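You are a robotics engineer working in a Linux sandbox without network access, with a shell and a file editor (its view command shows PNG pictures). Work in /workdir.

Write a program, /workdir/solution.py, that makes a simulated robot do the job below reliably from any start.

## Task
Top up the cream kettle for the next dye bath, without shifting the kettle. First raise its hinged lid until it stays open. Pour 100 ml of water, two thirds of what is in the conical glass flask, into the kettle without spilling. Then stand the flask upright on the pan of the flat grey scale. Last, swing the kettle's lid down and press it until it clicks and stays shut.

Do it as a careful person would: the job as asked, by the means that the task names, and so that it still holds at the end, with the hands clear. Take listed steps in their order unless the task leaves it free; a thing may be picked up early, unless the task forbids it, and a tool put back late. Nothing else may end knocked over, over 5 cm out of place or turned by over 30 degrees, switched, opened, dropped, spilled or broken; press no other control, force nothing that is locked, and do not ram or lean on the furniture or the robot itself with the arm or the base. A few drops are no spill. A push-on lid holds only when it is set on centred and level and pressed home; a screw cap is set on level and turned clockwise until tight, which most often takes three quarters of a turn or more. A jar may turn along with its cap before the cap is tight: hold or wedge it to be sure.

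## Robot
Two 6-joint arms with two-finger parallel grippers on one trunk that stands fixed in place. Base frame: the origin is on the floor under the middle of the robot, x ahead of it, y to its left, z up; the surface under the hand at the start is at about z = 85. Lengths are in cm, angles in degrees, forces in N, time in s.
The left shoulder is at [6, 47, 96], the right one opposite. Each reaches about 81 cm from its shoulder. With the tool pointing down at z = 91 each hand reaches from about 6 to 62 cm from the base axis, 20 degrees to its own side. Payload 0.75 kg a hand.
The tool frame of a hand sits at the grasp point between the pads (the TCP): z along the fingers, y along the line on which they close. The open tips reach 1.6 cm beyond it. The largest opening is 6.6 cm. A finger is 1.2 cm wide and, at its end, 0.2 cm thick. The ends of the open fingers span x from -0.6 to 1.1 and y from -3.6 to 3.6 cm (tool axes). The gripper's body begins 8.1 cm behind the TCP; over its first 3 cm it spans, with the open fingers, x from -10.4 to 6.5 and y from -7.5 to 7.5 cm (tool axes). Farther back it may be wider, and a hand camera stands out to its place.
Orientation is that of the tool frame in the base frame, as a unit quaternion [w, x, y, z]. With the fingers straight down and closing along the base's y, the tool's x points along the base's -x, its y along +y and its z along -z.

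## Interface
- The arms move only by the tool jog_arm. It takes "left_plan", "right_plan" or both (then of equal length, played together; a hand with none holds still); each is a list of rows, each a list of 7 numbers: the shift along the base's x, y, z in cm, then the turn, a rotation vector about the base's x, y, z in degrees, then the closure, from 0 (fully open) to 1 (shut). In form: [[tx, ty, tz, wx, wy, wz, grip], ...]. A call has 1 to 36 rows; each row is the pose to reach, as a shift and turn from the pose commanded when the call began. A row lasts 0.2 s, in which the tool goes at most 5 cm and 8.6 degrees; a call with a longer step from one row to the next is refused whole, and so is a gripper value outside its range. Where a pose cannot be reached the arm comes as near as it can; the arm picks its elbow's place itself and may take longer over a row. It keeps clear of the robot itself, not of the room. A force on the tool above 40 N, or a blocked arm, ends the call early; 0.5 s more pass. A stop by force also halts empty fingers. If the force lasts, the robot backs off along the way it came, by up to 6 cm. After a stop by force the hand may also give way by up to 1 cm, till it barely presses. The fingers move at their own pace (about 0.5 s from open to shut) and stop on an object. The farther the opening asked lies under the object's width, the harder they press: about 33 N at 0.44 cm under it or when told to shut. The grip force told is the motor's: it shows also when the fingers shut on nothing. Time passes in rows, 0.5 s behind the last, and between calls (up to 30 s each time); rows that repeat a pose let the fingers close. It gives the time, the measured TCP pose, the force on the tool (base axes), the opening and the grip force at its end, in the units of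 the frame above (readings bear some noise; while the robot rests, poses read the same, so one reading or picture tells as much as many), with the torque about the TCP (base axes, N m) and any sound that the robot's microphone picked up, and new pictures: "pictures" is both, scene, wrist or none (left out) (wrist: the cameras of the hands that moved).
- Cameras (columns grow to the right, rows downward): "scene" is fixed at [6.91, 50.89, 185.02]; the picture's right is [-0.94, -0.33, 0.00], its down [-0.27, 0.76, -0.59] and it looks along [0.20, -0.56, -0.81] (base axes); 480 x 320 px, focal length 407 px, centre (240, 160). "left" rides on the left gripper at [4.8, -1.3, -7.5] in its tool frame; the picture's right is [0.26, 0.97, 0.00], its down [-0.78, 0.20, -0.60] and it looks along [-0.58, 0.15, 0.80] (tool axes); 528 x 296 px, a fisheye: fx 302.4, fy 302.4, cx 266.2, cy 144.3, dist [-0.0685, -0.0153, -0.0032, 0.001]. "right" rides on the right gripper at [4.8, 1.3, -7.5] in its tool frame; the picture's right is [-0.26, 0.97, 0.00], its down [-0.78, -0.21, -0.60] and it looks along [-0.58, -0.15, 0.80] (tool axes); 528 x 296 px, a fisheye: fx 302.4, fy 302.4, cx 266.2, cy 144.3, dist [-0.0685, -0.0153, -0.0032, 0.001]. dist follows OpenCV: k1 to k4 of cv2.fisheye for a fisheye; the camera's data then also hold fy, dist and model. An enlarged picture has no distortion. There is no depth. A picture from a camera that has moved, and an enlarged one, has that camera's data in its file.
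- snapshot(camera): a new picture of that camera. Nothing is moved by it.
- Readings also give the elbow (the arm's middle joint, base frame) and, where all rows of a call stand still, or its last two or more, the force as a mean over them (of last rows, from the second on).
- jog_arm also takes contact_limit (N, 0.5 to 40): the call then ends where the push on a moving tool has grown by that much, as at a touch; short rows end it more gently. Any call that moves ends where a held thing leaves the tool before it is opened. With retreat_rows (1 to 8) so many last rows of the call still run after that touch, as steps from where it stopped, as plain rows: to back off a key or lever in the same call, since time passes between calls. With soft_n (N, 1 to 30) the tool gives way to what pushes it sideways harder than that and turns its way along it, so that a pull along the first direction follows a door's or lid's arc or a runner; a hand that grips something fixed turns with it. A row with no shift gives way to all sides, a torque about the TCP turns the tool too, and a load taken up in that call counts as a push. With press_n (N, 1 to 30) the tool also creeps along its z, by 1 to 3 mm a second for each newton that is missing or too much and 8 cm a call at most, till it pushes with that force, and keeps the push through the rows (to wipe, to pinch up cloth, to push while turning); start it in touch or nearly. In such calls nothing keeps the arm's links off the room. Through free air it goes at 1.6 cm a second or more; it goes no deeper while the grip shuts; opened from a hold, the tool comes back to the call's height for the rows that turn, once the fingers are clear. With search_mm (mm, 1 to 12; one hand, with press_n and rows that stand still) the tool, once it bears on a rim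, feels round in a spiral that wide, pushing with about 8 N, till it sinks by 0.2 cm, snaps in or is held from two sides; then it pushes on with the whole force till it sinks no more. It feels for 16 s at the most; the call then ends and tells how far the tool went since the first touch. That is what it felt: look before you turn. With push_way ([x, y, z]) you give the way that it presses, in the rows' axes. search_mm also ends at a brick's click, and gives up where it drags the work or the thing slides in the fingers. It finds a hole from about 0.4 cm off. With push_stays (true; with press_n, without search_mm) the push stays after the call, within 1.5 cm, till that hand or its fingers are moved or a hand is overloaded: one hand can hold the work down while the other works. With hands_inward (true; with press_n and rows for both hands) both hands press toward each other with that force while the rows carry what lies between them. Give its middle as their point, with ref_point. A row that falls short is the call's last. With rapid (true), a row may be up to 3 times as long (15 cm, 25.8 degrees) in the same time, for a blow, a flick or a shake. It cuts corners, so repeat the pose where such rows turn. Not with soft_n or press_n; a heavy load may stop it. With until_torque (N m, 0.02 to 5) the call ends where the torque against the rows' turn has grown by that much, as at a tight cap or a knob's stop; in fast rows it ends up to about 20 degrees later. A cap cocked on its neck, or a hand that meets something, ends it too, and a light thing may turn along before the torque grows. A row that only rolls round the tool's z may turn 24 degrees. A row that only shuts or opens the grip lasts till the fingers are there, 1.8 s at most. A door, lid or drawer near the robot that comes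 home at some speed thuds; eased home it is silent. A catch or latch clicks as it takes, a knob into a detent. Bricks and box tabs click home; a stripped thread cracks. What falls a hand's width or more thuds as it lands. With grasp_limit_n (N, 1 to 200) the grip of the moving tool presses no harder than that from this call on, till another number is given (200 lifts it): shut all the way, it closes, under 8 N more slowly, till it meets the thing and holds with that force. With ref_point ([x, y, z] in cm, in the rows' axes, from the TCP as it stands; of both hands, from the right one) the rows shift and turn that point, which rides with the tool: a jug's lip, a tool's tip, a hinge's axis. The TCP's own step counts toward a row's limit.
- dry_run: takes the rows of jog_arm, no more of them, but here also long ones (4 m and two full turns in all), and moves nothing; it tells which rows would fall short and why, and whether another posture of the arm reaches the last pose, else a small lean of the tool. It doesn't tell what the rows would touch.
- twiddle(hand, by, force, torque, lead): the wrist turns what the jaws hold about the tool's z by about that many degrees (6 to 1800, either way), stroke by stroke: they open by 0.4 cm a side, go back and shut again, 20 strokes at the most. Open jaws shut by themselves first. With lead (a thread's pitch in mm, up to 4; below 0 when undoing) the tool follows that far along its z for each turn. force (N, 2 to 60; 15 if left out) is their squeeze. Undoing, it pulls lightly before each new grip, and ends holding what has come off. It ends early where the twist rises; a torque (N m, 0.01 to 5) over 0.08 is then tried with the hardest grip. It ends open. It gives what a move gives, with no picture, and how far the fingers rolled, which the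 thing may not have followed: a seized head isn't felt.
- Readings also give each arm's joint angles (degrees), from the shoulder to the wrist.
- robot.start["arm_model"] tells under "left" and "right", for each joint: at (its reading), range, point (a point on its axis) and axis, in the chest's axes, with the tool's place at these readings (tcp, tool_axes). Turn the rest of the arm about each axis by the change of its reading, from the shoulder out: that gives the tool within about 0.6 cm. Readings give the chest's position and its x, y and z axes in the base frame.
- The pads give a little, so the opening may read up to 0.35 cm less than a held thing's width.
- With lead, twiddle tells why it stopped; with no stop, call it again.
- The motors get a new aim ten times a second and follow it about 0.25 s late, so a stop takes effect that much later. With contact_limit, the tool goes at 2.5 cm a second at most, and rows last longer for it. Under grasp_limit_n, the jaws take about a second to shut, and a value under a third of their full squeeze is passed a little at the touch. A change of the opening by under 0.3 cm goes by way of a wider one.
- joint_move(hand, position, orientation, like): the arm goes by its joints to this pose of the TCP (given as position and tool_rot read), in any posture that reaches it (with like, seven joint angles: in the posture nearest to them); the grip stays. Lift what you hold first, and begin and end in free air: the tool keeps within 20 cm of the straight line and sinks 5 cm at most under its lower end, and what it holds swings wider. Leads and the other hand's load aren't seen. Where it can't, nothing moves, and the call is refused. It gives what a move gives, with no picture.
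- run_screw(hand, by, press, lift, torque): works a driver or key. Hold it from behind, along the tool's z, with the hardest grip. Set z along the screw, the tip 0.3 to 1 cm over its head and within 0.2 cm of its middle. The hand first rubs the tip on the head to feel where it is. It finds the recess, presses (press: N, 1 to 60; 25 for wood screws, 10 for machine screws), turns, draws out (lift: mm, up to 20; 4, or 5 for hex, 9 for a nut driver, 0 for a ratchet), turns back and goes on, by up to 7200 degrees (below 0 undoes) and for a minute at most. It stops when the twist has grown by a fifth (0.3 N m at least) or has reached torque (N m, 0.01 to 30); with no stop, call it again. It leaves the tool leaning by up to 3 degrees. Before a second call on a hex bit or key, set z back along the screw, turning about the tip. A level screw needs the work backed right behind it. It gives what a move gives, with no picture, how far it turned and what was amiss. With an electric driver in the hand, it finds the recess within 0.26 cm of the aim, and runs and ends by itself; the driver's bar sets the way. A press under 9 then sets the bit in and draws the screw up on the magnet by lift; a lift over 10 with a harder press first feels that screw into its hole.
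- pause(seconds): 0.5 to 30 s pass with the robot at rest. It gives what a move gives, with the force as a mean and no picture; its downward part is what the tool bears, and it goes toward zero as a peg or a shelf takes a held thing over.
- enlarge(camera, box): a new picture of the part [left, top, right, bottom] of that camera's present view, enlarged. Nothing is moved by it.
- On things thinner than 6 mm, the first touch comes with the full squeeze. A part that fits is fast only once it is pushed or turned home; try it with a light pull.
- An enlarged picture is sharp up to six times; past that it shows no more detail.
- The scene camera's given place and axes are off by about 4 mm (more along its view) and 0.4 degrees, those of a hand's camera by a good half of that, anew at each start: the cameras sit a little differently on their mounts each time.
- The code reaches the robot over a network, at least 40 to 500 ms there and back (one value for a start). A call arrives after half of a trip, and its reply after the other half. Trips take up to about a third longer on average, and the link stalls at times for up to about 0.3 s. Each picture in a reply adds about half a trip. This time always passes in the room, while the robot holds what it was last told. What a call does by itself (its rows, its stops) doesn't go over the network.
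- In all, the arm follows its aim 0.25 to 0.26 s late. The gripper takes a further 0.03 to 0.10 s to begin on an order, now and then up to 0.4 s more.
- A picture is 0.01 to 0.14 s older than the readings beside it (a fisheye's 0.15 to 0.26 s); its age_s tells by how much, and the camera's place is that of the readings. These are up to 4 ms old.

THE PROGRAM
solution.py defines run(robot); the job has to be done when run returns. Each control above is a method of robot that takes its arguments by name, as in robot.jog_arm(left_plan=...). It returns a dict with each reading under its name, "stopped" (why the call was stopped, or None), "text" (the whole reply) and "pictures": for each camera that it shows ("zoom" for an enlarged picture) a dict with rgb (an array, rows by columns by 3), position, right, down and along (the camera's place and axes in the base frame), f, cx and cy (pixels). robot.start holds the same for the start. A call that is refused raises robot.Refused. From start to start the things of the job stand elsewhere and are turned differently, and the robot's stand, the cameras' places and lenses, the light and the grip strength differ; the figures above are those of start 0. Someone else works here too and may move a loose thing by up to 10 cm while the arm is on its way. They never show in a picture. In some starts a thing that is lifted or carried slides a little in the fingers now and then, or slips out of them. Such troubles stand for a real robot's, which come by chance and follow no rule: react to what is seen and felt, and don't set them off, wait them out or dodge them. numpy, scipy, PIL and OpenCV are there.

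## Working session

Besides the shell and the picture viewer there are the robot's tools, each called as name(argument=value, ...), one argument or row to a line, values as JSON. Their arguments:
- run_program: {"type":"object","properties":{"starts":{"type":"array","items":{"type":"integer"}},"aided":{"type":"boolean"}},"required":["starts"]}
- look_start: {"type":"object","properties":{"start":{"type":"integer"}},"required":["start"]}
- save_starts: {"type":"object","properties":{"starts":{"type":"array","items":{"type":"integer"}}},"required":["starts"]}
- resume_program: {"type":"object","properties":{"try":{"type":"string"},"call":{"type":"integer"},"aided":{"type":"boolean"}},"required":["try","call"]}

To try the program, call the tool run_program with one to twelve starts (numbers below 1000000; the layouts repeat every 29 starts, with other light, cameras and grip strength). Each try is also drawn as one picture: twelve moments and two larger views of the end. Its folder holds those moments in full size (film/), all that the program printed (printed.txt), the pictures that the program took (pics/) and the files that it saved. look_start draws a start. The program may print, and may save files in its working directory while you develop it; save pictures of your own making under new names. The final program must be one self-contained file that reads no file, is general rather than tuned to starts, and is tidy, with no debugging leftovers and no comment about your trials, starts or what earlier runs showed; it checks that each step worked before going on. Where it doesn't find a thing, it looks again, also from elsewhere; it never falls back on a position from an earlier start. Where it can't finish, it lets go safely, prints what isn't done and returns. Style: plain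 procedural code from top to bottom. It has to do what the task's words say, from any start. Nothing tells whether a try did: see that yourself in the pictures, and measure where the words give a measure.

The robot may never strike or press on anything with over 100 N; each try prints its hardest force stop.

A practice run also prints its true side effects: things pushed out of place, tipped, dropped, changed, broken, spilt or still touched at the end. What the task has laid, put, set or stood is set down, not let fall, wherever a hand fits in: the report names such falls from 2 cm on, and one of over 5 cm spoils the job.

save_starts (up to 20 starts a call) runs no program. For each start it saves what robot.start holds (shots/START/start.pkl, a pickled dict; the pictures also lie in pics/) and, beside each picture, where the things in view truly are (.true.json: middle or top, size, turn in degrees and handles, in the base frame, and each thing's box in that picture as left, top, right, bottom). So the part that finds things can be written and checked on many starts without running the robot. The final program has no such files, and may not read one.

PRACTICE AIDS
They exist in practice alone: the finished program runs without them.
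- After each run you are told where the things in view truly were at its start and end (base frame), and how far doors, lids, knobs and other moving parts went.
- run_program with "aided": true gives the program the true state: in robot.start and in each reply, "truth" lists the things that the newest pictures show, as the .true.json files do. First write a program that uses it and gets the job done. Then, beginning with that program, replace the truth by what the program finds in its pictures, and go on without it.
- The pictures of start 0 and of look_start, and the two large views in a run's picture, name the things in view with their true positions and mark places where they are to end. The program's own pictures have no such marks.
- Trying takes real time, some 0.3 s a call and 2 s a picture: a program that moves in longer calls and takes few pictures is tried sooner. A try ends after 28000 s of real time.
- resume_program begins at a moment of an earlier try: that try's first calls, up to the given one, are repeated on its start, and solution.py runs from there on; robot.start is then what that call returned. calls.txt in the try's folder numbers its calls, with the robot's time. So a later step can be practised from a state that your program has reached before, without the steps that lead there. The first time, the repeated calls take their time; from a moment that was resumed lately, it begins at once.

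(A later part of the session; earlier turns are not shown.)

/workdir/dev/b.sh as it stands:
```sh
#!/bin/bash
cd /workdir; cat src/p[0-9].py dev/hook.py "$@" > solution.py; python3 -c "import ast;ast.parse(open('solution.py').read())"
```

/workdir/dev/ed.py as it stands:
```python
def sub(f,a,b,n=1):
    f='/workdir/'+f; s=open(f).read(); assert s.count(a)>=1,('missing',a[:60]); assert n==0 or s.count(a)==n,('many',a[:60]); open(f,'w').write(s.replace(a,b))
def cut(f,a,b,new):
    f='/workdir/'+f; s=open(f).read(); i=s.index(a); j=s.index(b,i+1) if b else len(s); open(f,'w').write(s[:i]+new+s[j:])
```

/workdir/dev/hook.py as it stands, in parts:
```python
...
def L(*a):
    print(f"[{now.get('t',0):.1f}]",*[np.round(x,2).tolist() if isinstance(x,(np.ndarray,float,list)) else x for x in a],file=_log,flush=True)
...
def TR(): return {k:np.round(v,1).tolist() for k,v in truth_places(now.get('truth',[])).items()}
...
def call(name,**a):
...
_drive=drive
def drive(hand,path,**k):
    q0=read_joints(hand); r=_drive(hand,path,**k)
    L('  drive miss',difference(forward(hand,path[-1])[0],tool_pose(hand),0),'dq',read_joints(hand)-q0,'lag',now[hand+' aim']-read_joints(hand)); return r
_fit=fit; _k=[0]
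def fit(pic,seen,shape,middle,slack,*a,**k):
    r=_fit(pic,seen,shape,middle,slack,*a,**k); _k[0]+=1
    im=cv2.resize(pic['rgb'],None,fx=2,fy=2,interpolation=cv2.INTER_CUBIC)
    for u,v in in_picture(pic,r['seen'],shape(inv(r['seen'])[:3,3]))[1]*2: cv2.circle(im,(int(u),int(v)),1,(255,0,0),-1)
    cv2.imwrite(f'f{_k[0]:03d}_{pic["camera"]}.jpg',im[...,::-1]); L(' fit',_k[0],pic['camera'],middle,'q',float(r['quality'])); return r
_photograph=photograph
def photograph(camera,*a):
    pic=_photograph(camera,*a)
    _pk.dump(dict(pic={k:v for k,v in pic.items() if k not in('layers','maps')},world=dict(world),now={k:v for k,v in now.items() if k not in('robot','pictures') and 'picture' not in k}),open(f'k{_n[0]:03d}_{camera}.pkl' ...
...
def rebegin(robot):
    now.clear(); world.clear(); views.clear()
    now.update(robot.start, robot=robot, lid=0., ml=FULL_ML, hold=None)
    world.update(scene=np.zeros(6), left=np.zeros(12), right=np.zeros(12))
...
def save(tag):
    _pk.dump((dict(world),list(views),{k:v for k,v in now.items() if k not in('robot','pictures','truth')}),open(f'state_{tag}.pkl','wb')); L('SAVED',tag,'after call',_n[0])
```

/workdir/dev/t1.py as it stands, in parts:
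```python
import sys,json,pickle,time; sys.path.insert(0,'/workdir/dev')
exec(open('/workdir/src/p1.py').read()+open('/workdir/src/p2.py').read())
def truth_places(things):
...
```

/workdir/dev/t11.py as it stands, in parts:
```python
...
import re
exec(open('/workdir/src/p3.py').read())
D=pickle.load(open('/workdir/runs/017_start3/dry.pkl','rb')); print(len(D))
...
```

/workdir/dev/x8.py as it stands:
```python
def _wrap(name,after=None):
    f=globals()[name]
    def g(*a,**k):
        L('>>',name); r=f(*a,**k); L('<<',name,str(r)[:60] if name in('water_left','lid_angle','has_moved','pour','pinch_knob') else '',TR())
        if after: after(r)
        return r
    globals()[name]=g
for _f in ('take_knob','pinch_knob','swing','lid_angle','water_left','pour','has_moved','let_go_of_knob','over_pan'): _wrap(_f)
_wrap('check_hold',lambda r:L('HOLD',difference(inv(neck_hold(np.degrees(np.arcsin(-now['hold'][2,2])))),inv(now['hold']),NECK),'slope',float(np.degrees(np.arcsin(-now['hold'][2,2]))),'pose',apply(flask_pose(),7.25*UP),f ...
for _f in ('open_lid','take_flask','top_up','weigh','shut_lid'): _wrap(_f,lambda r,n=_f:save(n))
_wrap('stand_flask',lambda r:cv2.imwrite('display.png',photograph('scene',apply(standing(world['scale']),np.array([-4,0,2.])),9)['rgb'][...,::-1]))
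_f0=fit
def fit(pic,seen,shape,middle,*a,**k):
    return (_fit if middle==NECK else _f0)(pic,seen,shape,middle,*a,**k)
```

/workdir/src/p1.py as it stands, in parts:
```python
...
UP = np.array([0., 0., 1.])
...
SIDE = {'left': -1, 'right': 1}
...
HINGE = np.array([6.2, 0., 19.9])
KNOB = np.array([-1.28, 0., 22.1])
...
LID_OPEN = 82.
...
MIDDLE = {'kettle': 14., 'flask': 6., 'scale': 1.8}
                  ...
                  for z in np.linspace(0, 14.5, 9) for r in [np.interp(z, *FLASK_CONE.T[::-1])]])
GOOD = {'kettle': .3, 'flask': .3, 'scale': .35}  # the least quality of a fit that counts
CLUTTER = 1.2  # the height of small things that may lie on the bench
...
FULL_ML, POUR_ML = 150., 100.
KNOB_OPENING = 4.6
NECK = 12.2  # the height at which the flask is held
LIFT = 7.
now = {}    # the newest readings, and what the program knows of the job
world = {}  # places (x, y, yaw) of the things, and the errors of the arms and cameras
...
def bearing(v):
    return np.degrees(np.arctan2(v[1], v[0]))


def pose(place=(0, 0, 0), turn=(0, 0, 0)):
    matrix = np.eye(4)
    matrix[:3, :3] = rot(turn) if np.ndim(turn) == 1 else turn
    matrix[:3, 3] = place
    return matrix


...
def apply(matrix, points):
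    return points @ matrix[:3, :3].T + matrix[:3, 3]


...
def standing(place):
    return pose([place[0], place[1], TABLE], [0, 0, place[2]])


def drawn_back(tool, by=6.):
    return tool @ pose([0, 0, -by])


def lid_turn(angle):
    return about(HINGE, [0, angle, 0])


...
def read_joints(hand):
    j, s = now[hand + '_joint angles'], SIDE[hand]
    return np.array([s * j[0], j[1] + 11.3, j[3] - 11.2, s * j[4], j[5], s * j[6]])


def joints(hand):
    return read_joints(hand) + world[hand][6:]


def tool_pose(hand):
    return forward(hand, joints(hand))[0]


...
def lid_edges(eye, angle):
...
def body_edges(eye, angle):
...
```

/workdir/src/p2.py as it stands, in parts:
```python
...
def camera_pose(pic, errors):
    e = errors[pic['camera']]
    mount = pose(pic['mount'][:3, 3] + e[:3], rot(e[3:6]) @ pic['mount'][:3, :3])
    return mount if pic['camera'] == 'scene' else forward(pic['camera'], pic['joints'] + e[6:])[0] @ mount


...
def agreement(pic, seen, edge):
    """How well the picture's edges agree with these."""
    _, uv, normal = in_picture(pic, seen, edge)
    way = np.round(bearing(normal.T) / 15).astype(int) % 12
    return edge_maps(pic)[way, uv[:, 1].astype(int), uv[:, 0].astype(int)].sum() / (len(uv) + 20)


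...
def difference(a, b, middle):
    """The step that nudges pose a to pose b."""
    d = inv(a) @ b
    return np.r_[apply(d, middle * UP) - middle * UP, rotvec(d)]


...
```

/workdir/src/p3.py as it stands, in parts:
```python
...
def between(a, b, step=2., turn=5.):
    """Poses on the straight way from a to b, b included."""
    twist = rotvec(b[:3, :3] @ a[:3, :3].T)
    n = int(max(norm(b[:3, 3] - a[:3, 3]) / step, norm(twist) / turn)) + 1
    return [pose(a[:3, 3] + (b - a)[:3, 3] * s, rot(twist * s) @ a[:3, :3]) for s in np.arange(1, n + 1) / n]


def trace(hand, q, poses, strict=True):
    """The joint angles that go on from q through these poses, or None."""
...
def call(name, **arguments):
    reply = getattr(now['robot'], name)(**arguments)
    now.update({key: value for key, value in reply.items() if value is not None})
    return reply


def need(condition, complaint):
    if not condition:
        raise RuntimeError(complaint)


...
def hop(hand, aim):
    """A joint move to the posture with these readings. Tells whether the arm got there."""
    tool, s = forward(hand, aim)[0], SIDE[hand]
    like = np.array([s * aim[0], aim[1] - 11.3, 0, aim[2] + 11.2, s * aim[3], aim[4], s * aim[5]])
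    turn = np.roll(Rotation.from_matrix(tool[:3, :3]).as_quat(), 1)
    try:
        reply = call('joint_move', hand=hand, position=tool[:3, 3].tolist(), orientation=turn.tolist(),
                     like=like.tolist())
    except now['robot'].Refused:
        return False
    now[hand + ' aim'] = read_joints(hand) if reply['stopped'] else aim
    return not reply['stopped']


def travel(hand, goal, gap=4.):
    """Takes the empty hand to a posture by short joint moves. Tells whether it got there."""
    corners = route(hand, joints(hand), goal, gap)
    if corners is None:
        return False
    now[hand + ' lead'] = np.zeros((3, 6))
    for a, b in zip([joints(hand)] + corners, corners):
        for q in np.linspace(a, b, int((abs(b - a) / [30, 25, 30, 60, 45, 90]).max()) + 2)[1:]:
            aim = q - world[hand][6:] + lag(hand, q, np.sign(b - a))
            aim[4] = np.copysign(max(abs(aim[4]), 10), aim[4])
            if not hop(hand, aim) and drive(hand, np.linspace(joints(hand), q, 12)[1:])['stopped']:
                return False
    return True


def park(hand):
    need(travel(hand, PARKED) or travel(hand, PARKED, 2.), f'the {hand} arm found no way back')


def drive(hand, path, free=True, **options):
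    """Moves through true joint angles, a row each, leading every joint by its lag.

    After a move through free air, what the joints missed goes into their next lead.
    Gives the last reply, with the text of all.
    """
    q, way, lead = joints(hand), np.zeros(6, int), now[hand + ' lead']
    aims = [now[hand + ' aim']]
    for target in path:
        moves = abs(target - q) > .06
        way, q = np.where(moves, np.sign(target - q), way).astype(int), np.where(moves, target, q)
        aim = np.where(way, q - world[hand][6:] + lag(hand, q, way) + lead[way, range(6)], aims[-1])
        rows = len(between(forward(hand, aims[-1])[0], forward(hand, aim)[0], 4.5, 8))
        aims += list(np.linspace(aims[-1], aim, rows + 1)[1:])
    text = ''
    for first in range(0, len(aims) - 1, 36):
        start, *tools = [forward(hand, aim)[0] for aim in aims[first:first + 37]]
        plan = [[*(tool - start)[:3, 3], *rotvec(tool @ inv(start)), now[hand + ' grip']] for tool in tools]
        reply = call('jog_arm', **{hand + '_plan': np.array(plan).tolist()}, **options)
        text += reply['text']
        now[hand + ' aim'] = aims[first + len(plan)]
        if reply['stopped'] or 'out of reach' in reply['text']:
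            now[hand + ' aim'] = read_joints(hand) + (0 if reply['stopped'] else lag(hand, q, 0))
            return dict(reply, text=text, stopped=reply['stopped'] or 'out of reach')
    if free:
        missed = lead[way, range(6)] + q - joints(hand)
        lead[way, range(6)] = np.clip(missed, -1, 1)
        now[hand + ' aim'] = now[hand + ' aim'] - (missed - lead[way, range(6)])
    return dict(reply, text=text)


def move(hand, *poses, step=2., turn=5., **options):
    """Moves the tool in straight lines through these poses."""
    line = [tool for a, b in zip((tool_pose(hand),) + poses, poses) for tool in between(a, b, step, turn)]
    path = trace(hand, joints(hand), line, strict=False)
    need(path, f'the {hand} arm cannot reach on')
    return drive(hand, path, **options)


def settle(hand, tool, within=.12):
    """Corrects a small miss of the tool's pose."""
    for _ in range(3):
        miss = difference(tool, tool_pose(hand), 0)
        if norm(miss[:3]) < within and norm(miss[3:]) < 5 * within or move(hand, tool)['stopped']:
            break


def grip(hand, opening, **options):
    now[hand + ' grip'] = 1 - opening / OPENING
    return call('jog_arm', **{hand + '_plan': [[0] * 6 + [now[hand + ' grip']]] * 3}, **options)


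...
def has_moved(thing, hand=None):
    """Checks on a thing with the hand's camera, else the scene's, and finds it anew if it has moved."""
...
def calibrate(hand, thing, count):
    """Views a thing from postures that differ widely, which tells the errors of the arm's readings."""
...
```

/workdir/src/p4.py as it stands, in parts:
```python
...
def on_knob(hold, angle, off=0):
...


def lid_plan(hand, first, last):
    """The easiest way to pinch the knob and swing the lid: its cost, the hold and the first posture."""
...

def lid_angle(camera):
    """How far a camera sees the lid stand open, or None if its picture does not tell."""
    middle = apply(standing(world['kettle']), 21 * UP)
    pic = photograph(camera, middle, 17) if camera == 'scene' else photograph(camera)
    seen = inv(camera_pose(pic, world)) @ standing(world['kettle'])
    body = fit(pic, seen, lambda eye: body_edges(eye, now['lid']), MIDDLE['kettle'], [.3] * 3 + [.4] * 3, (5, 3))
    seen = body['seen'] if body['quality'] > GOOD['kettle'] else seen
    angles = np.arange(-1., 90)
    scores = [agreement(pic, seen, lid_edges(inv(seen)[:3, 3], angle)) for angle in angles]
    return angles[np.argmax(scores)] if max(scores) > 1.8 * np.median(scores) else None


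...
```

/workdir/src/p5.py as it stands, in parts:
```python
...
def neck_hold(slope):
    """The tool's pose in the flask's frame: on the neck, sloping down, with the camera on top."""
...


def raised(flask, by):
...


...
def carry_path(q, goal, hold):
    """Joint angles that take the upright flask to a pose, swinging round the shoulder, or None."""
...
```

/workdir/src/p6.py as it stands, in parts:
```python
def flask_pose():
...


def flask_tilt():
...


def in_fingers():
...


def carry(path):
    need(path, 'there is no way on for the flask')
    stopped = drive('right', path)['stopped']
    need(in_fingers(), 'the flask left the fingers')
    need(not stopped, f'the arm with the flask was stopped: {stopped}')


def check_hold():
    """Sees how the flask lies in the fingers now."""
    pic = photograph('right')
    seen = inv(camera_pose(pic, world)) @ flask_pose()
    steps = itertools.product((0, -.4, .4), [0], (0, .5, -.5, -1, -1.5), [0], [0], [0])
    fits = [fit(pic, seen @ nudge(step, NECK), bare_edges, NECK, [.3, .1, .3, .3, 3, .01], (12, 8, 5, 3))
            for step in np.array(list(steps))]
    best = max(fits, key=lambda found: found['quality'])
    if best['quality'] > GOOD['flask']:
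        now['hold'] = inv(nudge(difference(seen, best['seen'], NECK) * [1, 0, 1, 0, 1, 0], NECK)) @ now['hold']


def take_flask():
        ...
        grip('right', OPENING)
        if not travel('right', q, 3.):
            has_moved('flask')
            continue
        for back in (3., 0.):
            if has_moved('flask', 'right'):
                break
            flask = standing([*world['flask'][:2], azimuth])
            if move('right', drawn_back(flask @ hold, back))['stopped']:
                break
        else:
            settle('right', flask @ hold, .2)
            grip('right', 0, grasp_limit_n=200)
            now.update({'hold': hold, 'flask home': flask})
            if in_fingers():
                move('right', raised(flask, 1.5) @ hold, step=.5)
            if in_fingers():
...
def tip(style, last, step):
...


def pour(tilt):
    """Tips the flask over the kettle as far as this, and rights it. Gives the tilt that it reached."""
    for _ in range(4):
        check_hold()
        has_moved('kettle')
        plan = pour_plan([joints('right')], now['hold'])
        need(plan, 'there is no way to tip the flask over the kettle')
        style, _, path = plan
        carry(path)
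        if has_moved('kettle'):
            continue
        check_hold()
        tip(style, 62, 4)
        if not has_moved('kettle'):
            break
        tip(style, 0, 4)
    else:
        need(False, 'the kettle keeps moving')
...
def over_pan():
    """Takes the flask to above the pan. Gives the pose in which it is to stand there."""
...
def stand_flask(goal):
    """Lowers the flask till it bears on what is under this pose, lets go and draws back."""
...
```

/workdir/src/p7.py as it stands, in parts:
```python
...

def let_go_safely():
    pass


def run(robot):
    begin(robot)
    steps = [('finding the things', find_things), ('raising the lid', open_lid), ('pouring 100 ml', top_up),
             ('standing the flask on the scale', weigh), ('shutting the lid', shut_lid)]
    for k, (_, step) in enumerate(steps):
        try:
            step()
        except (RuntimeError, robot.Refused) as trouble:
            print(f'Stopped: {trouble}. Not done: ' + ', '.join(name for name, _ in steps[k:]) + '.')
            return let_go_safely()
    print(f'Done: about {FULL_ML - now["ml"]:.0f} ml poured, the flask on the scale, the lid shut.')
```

View /workdir/pics/a.png

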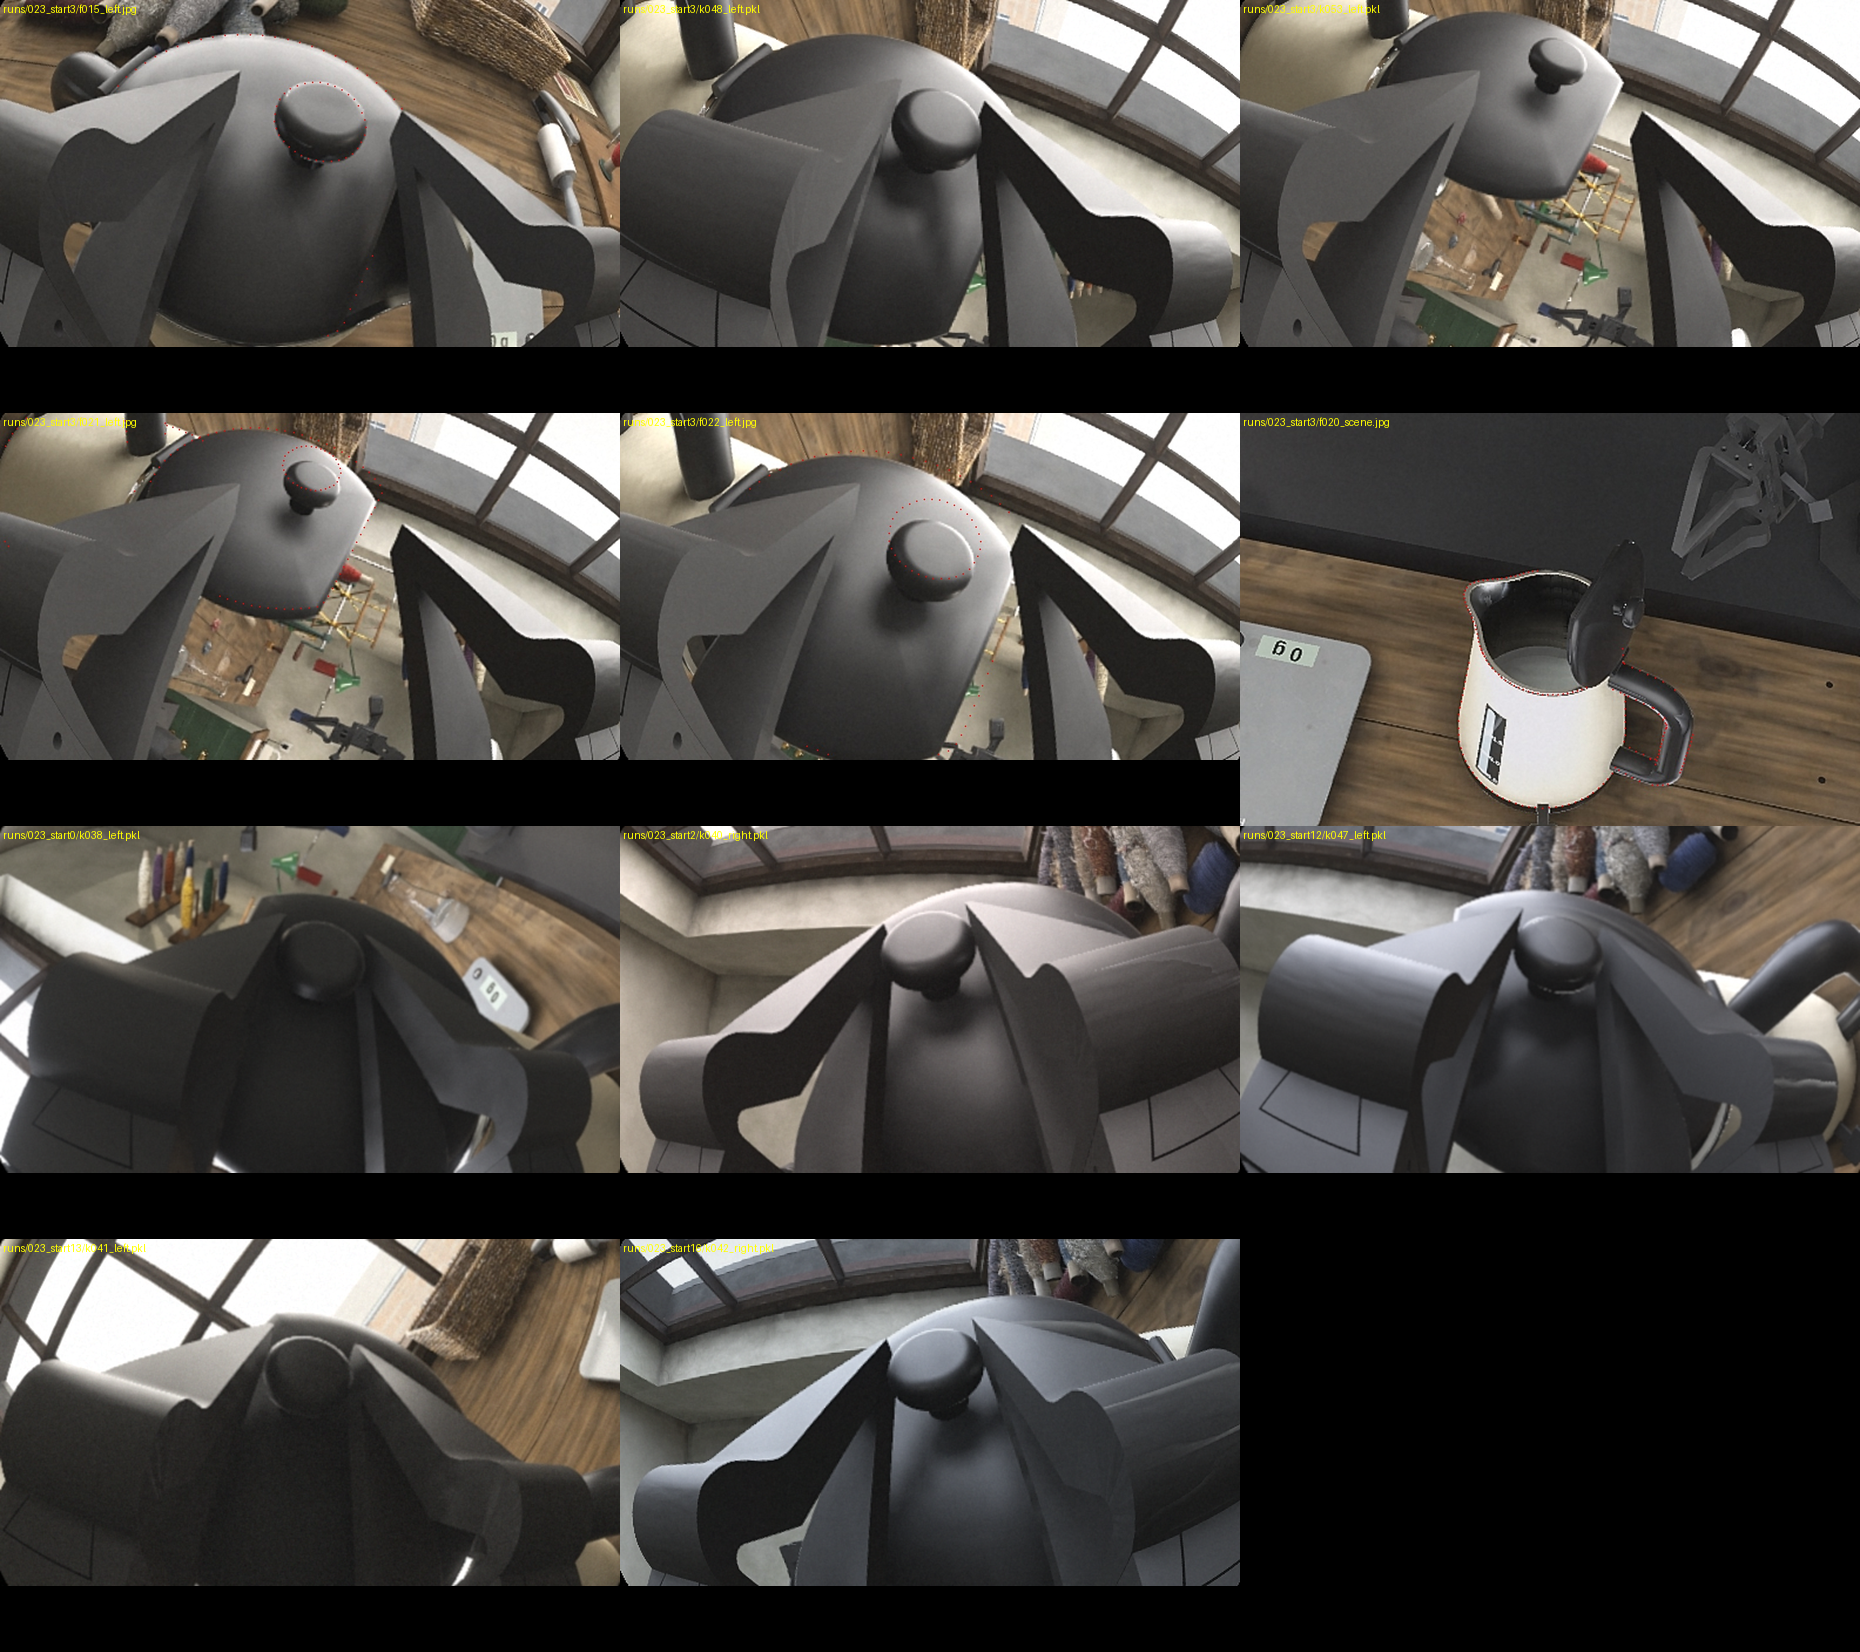

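```bash
cd /workdir/dev && python3 - <<'E'
from ed import *
cut('src/p4.py','def lid_angle(camera):',None,'''def lid_in_scene():
    """About how far the scene camera sees the lid stand open, or None."""
    pic = photograph('scene', apply(standing(world['kettle']), 21 * UP), 17)
    seen = inv(camera_pose(pic, world)) @ standing(world['kettle'])
    body = fit(pic, seen, lambda eye: body_edges(eye, now['lid']), MIDDLE['kettle'], [.3] * 3 + [.4] * 3, (5, 3))
    angles = np.arange(-1., 90)
    scores = [agreement(pic, body['seen'], lid_edges(inv(body['seen'])[:3, 3], angle)) for angle in angles]
    return angles[np.argmax(scores)] if max(scores) > 1.8 * np.median(scores) else None


def see_knob(hand, angles, off=0):
    """Fits the lid, from each of these angles, to the hand's picture.

    Gives the lid's angle and how far the knob lies from its reckoned place at that angle, or None.
    """
    pic = photograph(hand)
    camera, kettle = camera_pose(pic, world), standing(world['kettle'])
    fits = {angle: fit(pic, inv(camera) @ pose(np.zeros(3) + off) @ kettle, lambda eye: lid_edges(eye, angle),
                       KNOB[2], [.15] * 3 + [.2] * 3, (12, 8, 5, 3)) for angle in angles}
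    angle = max(fits, key=lambda angle: fits[angle]['quality'])
    if fits[angle]['quality'] < GOOD['lid']:
        return None
    knob = apply(camera @ fits[angle]['seen'] @ lid_turn(angle), KNOB)
    if angle > 0:
        arm = apply(inv(kettle), knob) - HINGE
        angle = np.clip(bearing([-arm[0], arm[2]]) - bearing(abs(KNOB - HINGE)[::2]), 0, LID_OPEN)
    return angle, knob - apply(kettle @ lid_turn(angle), KNOB)


def note_lid(hand):
    """Looks whether the lid is shut or how far it stands open. Tells whether that could be seen."""
    seen = see_knob(hand, (0, 72, 75, 78, 81, 84))
    angle = seen[0] if seen else lid_in_scene()
    if angle is not None:
        now['lid'] = 0. if angle < 35 else min(angle, LID_OPEN)
    return angle is not None


def pinch_knob(hand, hold):
    """Centres the open fingers on the knob by sight and shuts them. Gives the knob's offset, or None."""
    off = np.zeros(3)
    for back in (2.5, 0, 0, 0, 0, 0):
        tool = drawn_back(on_knob(hold, now['lid'], off), back)
        if move(hand, tool)['stopped']:
            return None
        settle(hand, tool, .3 if back else .12)
        seen = see_knob(hand, [now['lid'] + d for d in ((0, -3, 3) if now['lid'] else (0,))], off)
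        if not seen:
            return None
        now['lid'], off = seen
        if (abs(difference(on_knob(hold, *seen), tool_pose(hand), 0)[:3]) < [.17, .1, .3]).all():
            break
    grip(hand, 0, grasp_limit_n=10)
    return off if 1.8 < now[hand + '_gripper_width'] < 2.6 else None


def swing(hand, hold, first, last, off):
    angles = np.linspace(first, last, int(abs(last - first) / 3) + 2)[1:]
    path = trace(hand, joints(hand), [on_knob(hold, angle, off) for angle in angles], strict=False)
    need(path, f'the {hand} arm cannot follow the lid')
    drive(hand, path, free=False)


def let_go_of_knob(hand):
    """Opens the fingers and draws back. Tells whether the lid could be seen from there."""
    grip(hand, KNOB_OPENING)
    move(hand, drawn_back(tool_pose(hand)))
    call('pause', seconds=1.)
    return note_lid(hand)


def take_knob():
    """Pinches the knob for a swing to the lid's other end. Gives the hand, the hold and the offset."""
    for _ in range(5):
        first, last = (now['lid'], 0) if now['lid'] else (0, LID_OPEN)
        hand = min(SIDE, key=lambda hand: lid_plan(hand, first, last)[0] + 60 * (hand == 'right'))
        if hand != now.get('lid hand', hand):
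            park(now['lid hand'])
        now['lid hand'] = hand
        if not any(view['camera'] == hand and view['place'].startswith('kettle') for view in views):
            calibrate(hand, 'kettle', 4)
        _, hold, q = lid_plan(hand, first, last)
        need(hold is not None, 'neither hand can reach the knob of the lid')
        grip(hand, KNOB_OPENING)
        if travel(hand, q, 3.):
            call('pause', seconds=.5)
            note_lid(hand)
            if not has_moved('kettle', hand) and abs(now['lid'] - first) < 12:
                off = pinch_knob(hand, hold)
                if off is not None:
                    return hand, hold, off
                let_go_of_knob(hand)
        has_moved('kettle')
    need(False, 'the knob of the lid could not be pinched')


def open_lid():
    """Swings the lid up to just short of its stop, which would drag the kettle."""
    for further in (0, 1.5, 3):
        hand, hold, off = take_knob()
        swing(hand, hold, now['lid'], 77, off)
        call('pause', seconds=.5)
        seen = see_knob(hand, (71, 74, 77, 80))
        swing(hand, hold, 77, 77 + further + np.clip(80 - (seen[0] if seen else 77), 0, 8), off)
        now['lid'] = LID_OPEN
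        if let_go_of_knob(hand) and now['lid'] > 72:
            now['clicked'] = False
            return park(hand)
    need(False, 'the lid does not stay open')


def shut_lid():
    """Swings the lid down and presses on, a little at a time, till its catch clicks."""
    for _ in range(3):
        hand, hold, off = take_knob()
        swing(hand, hold, now['lid'], min(now['lid'], 5), off)
        for depth in np.arange(0, 2.1, .4):
            move(hand, pose(-depth * UP) @ on_knob(hold, 0, off), step=.25, free=False)
            if now['clicked']:
                break
        now['lid'] = 0.
        if let_go_of_knob(hand) and now['lid'] == 0 and now['clicked']:
            return park(hand)
    need(False, 'the lid did not click shut')
''')
sub('src/p1.py',"GOOD = {'kettle': .3, 'flask': .3, 'scale': .35}","GOOD = {'kettle': .3, 'lid': .25, 'flask': .3, 'scale': .35}")
sub('src/p3.py','''    now.update({key: value for key, value in reply.items() if value is not None})
''','''    now.update({key: value for key, value in reply.items() if value is not None})
    now['clicked'] |= 'click' in reply['text']
''')
sub('src/p3.py','''    After a move through free air, what the joints missed goes into their next lead.
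    Gives the last reply, with the text of all.
''','''    After a move through free air, what the joints missed goes into their next lead.
    Tells whether the move ran to its end.
''')
sub('src/p3.py','''    text = ''
    for first in range''','''    for first in range''')
sub('src/p3.py','''        text += reply['text']
''','')
sub('src/p3.py','''            return dict(reply, text=text, stopped=reply['stopped'] or 'out of reach')
''','''            return False
''')
sub('src/p3.py','''    return dict(reply, text=text)
''','''    return True
''')
sub('src/p3.py',"if not hop(hand, aim) and drive(hand, np.linspace(joints(hand), q, 12)[1:])['stopped']:","if not (hop(hand, aim) or drive(hand, np.linspace(joints(hand), q, 12)[1:])):")
sub('src/p3.py',"or move(hand, tool)['stopped']:","or not move(hand, tool):")
sub('src/p3.py','''"""Moves the tool in straight lines through these poses."""
    line = [tool for a, b in zip((tool_pose(hand),) + poses, poses) for tool in between(a, b, step, turn)]
    path = trace(hand, joints(hand), line, strict=False)''','''"""Moves the tool in a straight line to this pose. Tells whether the move ran to its end."""
    path = trace(hand, joints(hand), between(tool_pose(hand), tool, step), strict=False)''')
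sub('src/p3.py',"def move(hand, *poses, step=2., turn=5., **options):","def move(hand, tool, step=2., free=True):")
sub('src/p3.py',"    return drive(hand, path, **options)","    return drive(hand, path, free)")
sub('src/p3.py',"def drive(hand, path, free=True, **options):","def drive(hand, path, free=True):")
sub('src/p3.py',"np.array(plan).tolist()}, **options)","np.array(plan).tolist()})")
sub('src/p4.py',"if move(hand, tool)['stopped']:","if not move(hand, tool):")
sub('src/p6.py',"""    stopped = drive('right', path)['stopped']
    need(in_fingers(), 'the flask left the fingers')
    need(not stopped, f'the arm with the flask was stopped: {stopped}')""","""    arrived = drive('right', path)
    need(in_fingers(), 'the flask left the fingers')
    need(arrived, 'the arm with the flask was stopped')""")
sub('src/p6.py',"if move('right', drawn_back(flask @ hold, back))['stopped']:","if not move('right', drawn_back(flask @ hold, back)):")
sub('src/p7.py',"ml=FULL_ML, hold=None)","ml=FULL_ML, hold=None, clicked=False)")
sub('dev/hook.py',"ml=FULL_ML, hold=None)","ml=FULL_ML, hold=None, clicked=False)")
sub('dev/hook.py','''def drive(hand,path,**k):
    q0=read_joints(hand); r=_drive(hand,path,**k)''','''def drive(hand,path,*a,**k):
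    q0=read_joints(hand); r=_drive(hand,path,*a,**k)''')
sub('dev/hook.py','''def fit(pic,seen,shape,middle,slack,*a,**k):
    r=_fit(pic,seen,shape,middle,slack,*a,**k); _k[0]+=1
''','''def fit(pic,seen,shape,middle,slack,*a,**k):
    r=_fit(pic,seen,shape,middle,slack,*a,**k)
    if middle in (NECK,KNOB[2]): _qs.append(round(float(r['quality']),2)); return r
    _k[0]+=1
''')
sub('dev/hook.py','_fit=fit; _k=[0]','_fit=fit; _k=[0]; _qs=[]')
open('/workdir/dev/x8.py','w').write('''def _show(r): return np.round(np.hstack(r),2).tolist() if isinstance(r,tuple) else np.round(r,2).tolist() if isinstance(r,(float,np.ndarray)) else r
def _wrap(name,after=None,show=False):
    f=globals()[name]
    def g(*a,**k):
        L('>>',name); del _qs[:]; r=f(*a,**k); L('<<',name,str(_show(r))[:60] if show else '',str(_qs) if show and _qs else '',TR())
        if after: after(r)
        return r
    globals()[name]=g
for _f in ('take_knob','swing','let_go_of_knob','over_pan'): _wrap(_f)
for _f in ('pinch_knob','see_knob','lid_in_scene','water_left','pour','has_moved'): _wrap(_f,show=True)
_wrap('check_hold',lambda r:L('HOLD',difference(inv(neck_hold(np.degrees(np.arcsin(-now['hold'][2,2])))),inv(now['hold']),NECK),'slope',float(np.degrees(np.arcsin(-now['hold'][2,2]))),'pose',apply(flask_pose(),7.25*UP),float(flask_tilt())),True)
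for _f in ('open_lid','take_flask','top_up','weigh','shut_lid'): _wrap(_f,lambda r,n=_f:save(n))
_wrap('stand_flask',lambda r:cv2.imwrite('display.png',photograph('scene',apply(standing(world['scale']),np.array([-4,0,2.])),9)['rgb'][...,::-1]))
''')
E
grep -n "stopped'\]" ../src/*.py; grep -h -E 'fit .* 22.1' ../runs/023_start*/log.txt | awk '{print $NF}' | tr '\n' ' '
```

```text
../src/p3.py:127:    now[hand + ' aim'] = read_joints(hand) if reply['stopped'] else aim
../src/p3.py:128:    return not reply['stopped']
../src/p3.py:169:        if reply['stopped'] or 'out of reach' in reply['text']:
../src/p3.py:170:            now[hand + ' aim'] = read_joints(hand) + (0 if reply['stopped'] else lag(hand, q, 0))
0.46 0.48 0.6 0.58 0.3 0.49 0.35 0.59 0.63 0.6 0.6 0.55 0.61 0.59 0.6 0.6 0.58 0.59 0.56 0.55 0.57 0.17 0.24 0.26 0.26 0.23 0.25 
```

```bash
cd /workdir/dev && python3 - <<'E'
from ed import *
cut('src/p7.py','def let_go_safely():','def run(robot):','''def put_flask_back():
    if flask_tilt() > 15:
        tip(now['style'], 0, 4)
    path = carry_path(joints('right'), raised(now['flask home'], LIFT), now['hold'])
    if path:
        carry(path)
    stand_flask(now['flask home'] if path else over_pan())


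def let_go_safely():
    """Stands a held flask back on the bench, lets go of the lid and takes the hands clear."""
    for hand in SIDE:
        try:
            if hand == 'right' and now['hold'] is not None and in_fingers():
                put_flask_back()
            elif now[hand + ' grip'] > .5:
                grip(hand, KNOB_OPENING)
                move(hand, drawn_back(tool_pose(hand)))
            park(hand)
        except (RuntimeError, now['robot'].Refused) as trouble:
            print(f'The {hand} hand is not clear: {trouble}.')


''')
sub('src/p6.py',"        style, _, path = plan\n","        style, _, path = plan\n        now['style'] = style\n")
sub('src/p6.py',"""    best = max(fits, key=lambda found: found['quality'])
""","""    best = max(fits, key=lambda found: found['quality'] * (1.2 if found is fits[0] else 1))
""")
sub('src/p1.py',"'lid': .25","'lid': .27")
E
./b.sh dev/x8.py
cat > sum.sh <<'E'
#!/bin/bash
# usage: sum.sh RUN pattern
cd /workdir/runs; for d in $(ls -d $1_start* | sort -t t -k3 -n); do echo "== $d"; grep -E "$2" $d/log.txt | sed -e "s/, 'scale.*//" -e "s/'//g" | cut -c1-${3:-190}; done
E
chmod +x sum.sh
```

```text
(no output)
```

run_program(
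  starts=[0,1,2,3,4,5],
  aided=true,
)

```text
start 0: the program ran to its end; ended at 187 s after 145 calls; force stops 0; side effects: none; picture: runs/024_start0/film.png
truly, at the start (base frame, cm): kettle lid middle [38.3, 14.6, 104.9], turned to -0.0 degrees (shut 0.0, open 82.0); conical flask middle [32.4, -34.5, 92.2], turned 39.0 degrees; kettle middle [35.8, 15.9, 94.8], turned 154.0 degrees; yarn scale pan top [45.8, -10.0, 86.8], turned -90.0 degrees; wad of wool waste middle [29.5, -45.5, 85.7], turned 10.0 degrees; wad of wool waste middle [35.0, -48.5, 85.7], turned -40.0 degrees; wad of wool waste middle [41.0, -46.5, 85.7], turned -90.0 degrees; kettle switch middle [37.9, 25.6, 87.2], turned to -0.0 degrees (shut 0.0, open 14.0); empty paper tube middle [50.0, -59.0, 86.4], turned 90.0 degrees; lint roller middle [60.2, -29.9, 87.6], turned 0.0 degrees; yarn scale tare button middle [35.4, -15.5, 86.9], slid to -0.0 (shut 0.0, open 0.2); threaded madder yarn cop middle [70.0, -54.0, 101.8], turned -90.0 degrees
truly, at the end (base frame, cm): kettle lid middle [38.3, 14.6, 104.9], turned to -0.0 degrees (shut 0.0, open 82.0); conical flask middle [46.2, -10.2, 94.0], turned 82.0 degrees; kettle middle [35.8, 15.9, 94.8], turned 154.0 degrees; yarn scale pan top [45.8, -10.0, 86.8], turned -90.0 degrees; wad of wool waste middle [35.0, -48.5, 85.7], turned -40.0 degrees; wad of wool waste middle [41.0, -46.5, 85.7], turned -90.0 degrees; wad of wool waste middle [29.5, -45.5, 85.7], turned 10.0 degrees; empty paper tube middle [50.0, -59.0, 86.4], turned 90.0 degrees; threaded madder yarn cop middle [70.0, -54.0, 101.8], turned -90.0 degrees; kettle switch middle [37.8, 25.6, 87.2], turned to 0.0 degrees (shut 0.0, open 14.0)
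truly, parts that move: kettle lid turns from 0 (shut) to 82 (open) degrees: -0 at the start, -0 to 82 on the way, -0 at the end; kettle switch turns from 0 (shut) to 14 (open) degrees: -0 at the start, -0 to -0 on the way, 0 at the end; yarn scale tare button slides from 0 (shut) to 2 (open) mm: -0 at the start, -0 to -0 on the way, -0 at the end; lint roller drum turns from 0 (shut) to 360 (open) degrees: -0 at the start, -0 to -0 on the way, -0 at the end; stapler arm turns from 0 (shut) to 9 (open) degrees: -0 at the start, -0 to -0 on the way, -0 at the end
Done: about 97 ml poured, the flask on the scale, the lid shut.

start 1: the program ran to its end; ended at 241 s after 174 calls; force stops 0; side effects: none; picture: runs/024_start1/film.png
truly, at the start (base frame, cm): kettle lid middle [34.9, 8.8, 104.9], turned to -0.0 degrees (shut 0.0, open 82.0); conical flask middle [32.0, -39.9, 92.2], turned 145.0 degrees; kettle middle [37.7, 8.4, 94.8], turned -7.0 degrees; yarn scale pan top [45.8, -20.0, 86.8], turned -90.0 degrees; wad of wool waste middle [29.5, -55.5, 85.7], turned 10.0 degrees; wad of wool waste middle [35.0, -58.5, 85.7], turned -40.0 degrees; wad of wool waste middle [41.0, -56.5, 85.7], turned -90.0 degrees; yarn scale tare button middle [35.4, -25.5, 86.9], slid to -0.0 (shut 0.0, open 0.2); lint roller middle [60.2, -39.9, 87.6], turned 0.0 degrees; rust yarn cop middle [53.5, 67.5, 87.6], turned 83.0 degrees; empty paper tube middle [50.0, -69.0, 86.4], turned 90.0 degrees; yarn scale middle [44.0, -20.0, 85.9], turned -90.0 degrees
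truly, at the end (base frame, cm): kettle lid middle [34.9, 8.8, 104.9], turned to -0.0 degrees (shut 0.0, open 82.0); conical flask middle [46.0, -20.1, 94.0], turned 133.0 degrees; kettle middle [37.7, 8.5, 94.8], turned -7.0 degrees; yarn scale pan top [45.8, -20.0, 86.8], turned -90.0 degrees; wad of wool waste middle [29.5, -55.5, 85.7], turned 10.0 degrees; wad of wool waste middle [35.0, -58.5, 85.7], turned -40.0 degrees; wad of wool waste middle [41.0, -56.5, 85.7], turned -90.0 degrees; lint roller middle [60.2, -39.9, 87.6], turned 0.0 degrees; yarn scale tare button middle [35.4, -25.5, 86.9], slid to -0.0 (shut 0.0, open 0.2)
truly, parts that move: kettle lid turns from 0 (shut) to 82 (open) degrees: -0 at the start, -0 to 82 on the way, -0 at the end; yarn scale tare button slides from 0 (shut) to 2 (open) mm: -0 at the start, -0 to -0 on the way, -0 at the end; kettle switch turns from 0 (shut) to 14 (open) degrees: -0 at the start, -0 to -0 on the way, 0 at the end; lint roller drum turns from 0 (shut) to 360 (open) degrees: -0 at the start, -0 to -0 on the way, -0 at the end; stapler arm turns from 0 (shut) to 9 (open) degrees: -0 at the start, -0 to -0 on the way, -0 at the end
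Done: about 104 ml poured, the flask on the scale, the lid shut.

start 2: the program ran to its end; ended at 89 s after 82 calls; force stops 0; side effects: none; picture: runs/024_start2/film.png
truly, at the start (base frame, cm): kettle lid middle [47.5, 14.4, 104.9], turned to -0.0 degrees (shut 0.0, open 82.0); conical flask middle [36.8, -32.0, 92.2], turned 67.0 degrees; kettle middle [48.6, 11.8, 94.8], turned -65.0 degrees; yarn scale pan top [50.8, -15.0, 86.8], turned -90.0 degrees; wad of wool waste middle [34.5, -50.5, 85.7], turned 10.0 degrees; wad of wool waste middle [40.0, -53.5, 85.7], turned -40.0 degrees; wad of wool waste middle [46.0, -51.5, 85.7], turned -90.0 degrees; yarn scale tare button middle [40.4, -20.5, 86.9], slid to -0.0 (shut 0.0, open 0.2); empty paper tube middle [55.0, -64.0, 86.4], turned 90.0 degrees; lint roller middle [65.2, -34.9, 87.6], turned 0.0 degrees
truly, at the end (base frame, cm): kettle lid middle [49.6, 9.9, 110.6], turned to 82.0 degrees (shut 0.0, open 82.0); conical flask middle [36.8, -32.0, 92.2], turned 67.0 degrees; kettle middle [48.6, 11.8, 94.8], turned -65.0 degrees; yarn scale pan top [50.8, -15.0, 86.8], turned -90.0 degrees; wad of wool waste middle [34.5, -50.5, 85.7], turned 10.0 degrees; wad of wool waste middle [40.0, -53.5, 85.7], turned -40.0 degrees; wad of wool waste middle [46.0, -51.5, 85.7], turned -90.0 degrees
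truly, parts that move: kettle lid turns from 0 (shut) to 82 (open) degrees: -0 at the start, -0 to 82 on the way, 82 at the end; yarn scale tare button slides from 0 (shut) to 2 (open) mm: -0 at the start, -0 to -0 on the way, -0 at the end; kettle switch turns from 0 (shut) to 14 (open) degrees: -0 at the start, -0 to -0 on the way, 0 at the end; lint roller drum turns from 0 (shut) to 360 (open) degrees: -0 at the start, -0 to -0 on the way, -0 at the end; stapler arm turns from 0 (shut) to 9 (open) degrees: -0 at the start, -0 to -0 on the way, -0 at the end
Stopped: there is no way to take the flask and tip it over the kettle. Not done: pouring 100 ml, standing the flask on the scale, shutting the lid.

start 3: the program ran to its end; ended at 277 s after 192 calls; force stops 0; side effects: none; picture: runs/024_start3/film.png
truly, at the start (base frame, cm): kettle lid middle [38.0, 11.5, 104.9], turned to -0.0 degrees (shut 0.0, open 82.0); conical flask middle [28.9, -35.0, 92.2], turned 40.0 degrees; kettle middle [38.9, 14.2, 94.8], turned 72.0 degrees; yarn scale pan top [45.8, -15.0, 86.8], turned -90.0 degrees; wad of wool waste middle [29.5, -50.5, 85.7], turned 10.0 degrees; wad of wool waste middle [35.0, -53.5, 85.7], turned -40.0 degrees; wad of wool waste middle [41.0, -51.5, 85.7], turned -90.0 degrees; empty paper tube middle [50.0, -64.0, 86.4], turned 90.0 degrees; yarn scale tare button middle [35.4, -20.5, 86.9], slid to -0.0 (shut 0.0, open 0.2); lint roller middle [60.2, -34.9, 87.6], turned 0.0 degrees; threaded madder yarn cop middle [70.0, -59.0, 101.8], turned -90.0 degrees; rust yarn cop middle [53.5, 72.5, 87.6], turned 83.0 degrees
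truly, at the end (base frame, cm): kettle lid middle [37.9, 11.5, 104.9], turned to -0.0 degrees (shut 0.0, open 82.0); conical flask middle [45.5, -14.7, 94.0], turned 88.0 degrees; kettle middle [38.9, 14.2, 94.8], turned 72.0 degrees; yarn scale pan top [45.8, -15.0, 86.8], turned -90.0 degrees; wad of wool waste middle [35.0, -53.5, 85.7], turned -40.0 degrees; wad of wool waste middle [29.5, -50.5, 85.7], turned 10.0 degrees; wad of wool waste middle [41.0, -51.5, 85.7], turned -90.0 degrees; threaded madder yarn cop middle [70.0, -59.0, 101.8], turned -90.0 degrees; lint roller middle [60.2, -34.9, 87.6], turned 0.0 degrees; empty paper tube middle [50.0, -64.0, 86.4], turned 90.0 degrees
truly, parts that move: kettle lid turns from 0 (shut) to 82 (open) degrees: -0 at the start, -0 to 82 on the way, -0 at the end; yarn scale tare button slides from 0 (shut) to 2 (open) mm: -0 at the start, -0 to -0 on the way, -0 at the end; kettle switch turns from 0 (shut) to 14 (open) degrees: -0 at the start, -0 to -0 on the way, 0 at the end; lint roller drum turns from 0 (shut) to 360 (open) degrees: -0 at the start, -0 to -0 on the way, -0 at the end; left bench drawer slides from 0 (shut) to 330 (open) mm: 0 at the start, 0 to 0 on the way, 0 at the end; stapler arm turns from 0 (shut) to 9 (open) degrees: -0 at the start, -0 to -0 on the way, -0 at the end
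Done: about 103 ml poured, the flask on the scale, the lid shut.

start 4: the program ran to its end; ended at 280 s after 186 calls; force stops 0; side effects: none; picture: runs/024_start4/film.png
truly, at the start (base frame, cm): kettle lid middle [30.3, 2.6, 104.9], turned to -0.0 degrees (shut 0.0, open 82.0); conical flask middle [40.2, -38.2, 92.2], turned 59.0 degrees; kettle middle [33.1, 2.6, 94.8], turned -1.0 degrees; yarn scale pan top [45.8, -20.0, 86.8], turned -90.0 degrees; wad of wool waste middle [29.5, -55.5, 85.7], turned 10.0 degrees; wad of wool waste middle [35.0, -58.5, 85.7], turned -40.0 degrees; wad of wool waste middle [41.0, -56.5, 85.7], turned -90.0 degrees; yarn scale tare button middle [35.4, -25.5, 86.9], slid to -0.0 (shut 0.0, open 0.2); lint roller middle [60.2, -39.9, 87.6], turned 0.0 degrees; empty paper tube middle [50.0, -69.0, 86.4], turned 90.0 degrees; rust yarn cop middle [53.5, 67.5, 87.6], turned 83.0 degrees; yarn scale middle [44.0, -20.0, 85.9], turned -90.0 degrees
truly, at the end (base frame, cm): kettle lid middle [30.2, 2.8, 104.9], turned to -0.0 degrees (shut 0.0, open 82.0); conical flask middle [45.8, -19.9, 94.0], turned 66.0 degrees; kettle middle [33.0, 2.6, 94.8], turned -2.0 degrees; yarn scale pan top [45.8, -20.0, 86.8], turned -90.0 degrees; wad of wool waste middle [29.5, -55.5, 85.7], turned 10.0 degrees; wad of wool waste middle [41.0, -56.5, 85.7], turned -90.0 degrees; wad of wool waste middle [35.0, -58.5, 85.7], turned -40.0 degrees; lint roller middle [60.2, -39.9, 87.6], turned 0.0 degrees; yarn scale tare button middle [35.4, -25.5, 86.9], slid to -0.0 (shut 0.0, open 0.2)
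truly, parts that move: kettle lid turns from 0 (shut) to 82 (open) degrees: -0 at the start, -0 to 82 on the way, -0 at the end; yarn scale tare button slides from 0 (shut) to 2 (open) mm: -0 at the start, -0 to -0 on the way, -0 at the end; kettle switch turns from 0 (shut) to 14 (open) degrees: -0 at the start, -0 to -0 on the way, 0 at the end; lint roller drum turns from 0 (shut) to 360 (open) degrees: -0 at the start, -0 to -0 on the way, -0 at the end; stapler arm turns from 0 (shut) to 9 (open) degrees: -0 at the start, -0 to -0 on the way, -0 at the end
Done: about 99 ml poured, the flask on the scale, the lid shut.

start 5: the program ran to its end; ended at 178 s after 153 calls; force stops 0; side effects: none; picture: runs/024_start5/film.png
truly, at the start (base frame, cm): kettle lid middle [30.5, 10.0, 104.9], turned to -0.0 degrees (shut 0.0, open 82.0); conical flask middle [30.2, -36.6, 92.2], turned 86.0 degrees; kettle middle [33.3, 10.4, 94.8], turned 10.0 degrees; yarn scale pan top [45.8, -15.0, 86.8], turned -90.0 degrees; wad of wool waste middle [29.5, -50.5, 85.7], turned 10.0 degrees; wad of wool waste middle [35.0, -53.5, 85.7], turned -40.0 degrees; wad of wool waste middle [41.0, -51.5, 85.7], turned -90.0 degrees; empty paper tube middle [50.0, -64.0, 86.4], turned 90.0 degrees; yarn scale tare button middle [35.4, -20.5, 86.9], slid to -0.0 (shut 0.0, open 0.2); lint roller middle [60.2, -34.9, 87.6], turned 0.0 degrees; rust yarn cop middle [53.5, 72.5, 87.6], turned 83.0 degrees; threaded madder yarn cop middle [70.0, -59.0, 101.8], turned -90.0 degrees
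truly, at the end (base frame, cm): kettle lid middle [30.6, 10.1, 104.9], turned to -0.0 degrees (shut 0.0, open 82.0); conical flask middle [45.7, -15.1, 94.0], turned 74.0 degrees; kettle middle [33.4, 10.5, 94.8], turned 11.0 degrees; yarn scale pan top [45.8, -15.0, 86.8], turned -90.0 degrees; wad of wool waste middle [29.5, -50.5, 85.7], turned 10.0 degrees; wad of wool waste middle [35.0, -53.5, 85.7], turned -40.0 degrees; wad of wool waste middle [41.0, -51.5, 85.7], turned -90.0 degrees; threaded madder yarn cop middle [70.0, -59.0, 101.8], turned -90.0 degrees; lint roller middle [60.2, -34.9, 87.6], turned 0.0 degrees; empty paper tube middle [50.0, -64.0, 86.4], turned 90.0 degrees
truly, parts that move: kettle lid turns from 0 (shut) to 82 (open) degrees: -0 at the start, -0 to 82 on the way, -0 at the end; yarn scale tare button slides from 0 (shut) to 2 (open) mm: -0 at the start, -0 to -0 on the way, -0 at the end; kettle switch turns from 0 (shut) to 14 (open) degrees: -0 at the start, -0 to -0 on the way, 0 at the end; lint roller drum turns from 0 (shut) to 360 (open) degrees: -0 at the start, -0 to -0 on the way, -0 at the end; stapler arm turns from 0 (shut) to 9 (open) degrees: -0 at the start, -0 to -0 on the way, -0 at the end
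Done: about 98 ml poured, the flask on the scale, the lid shut.
```

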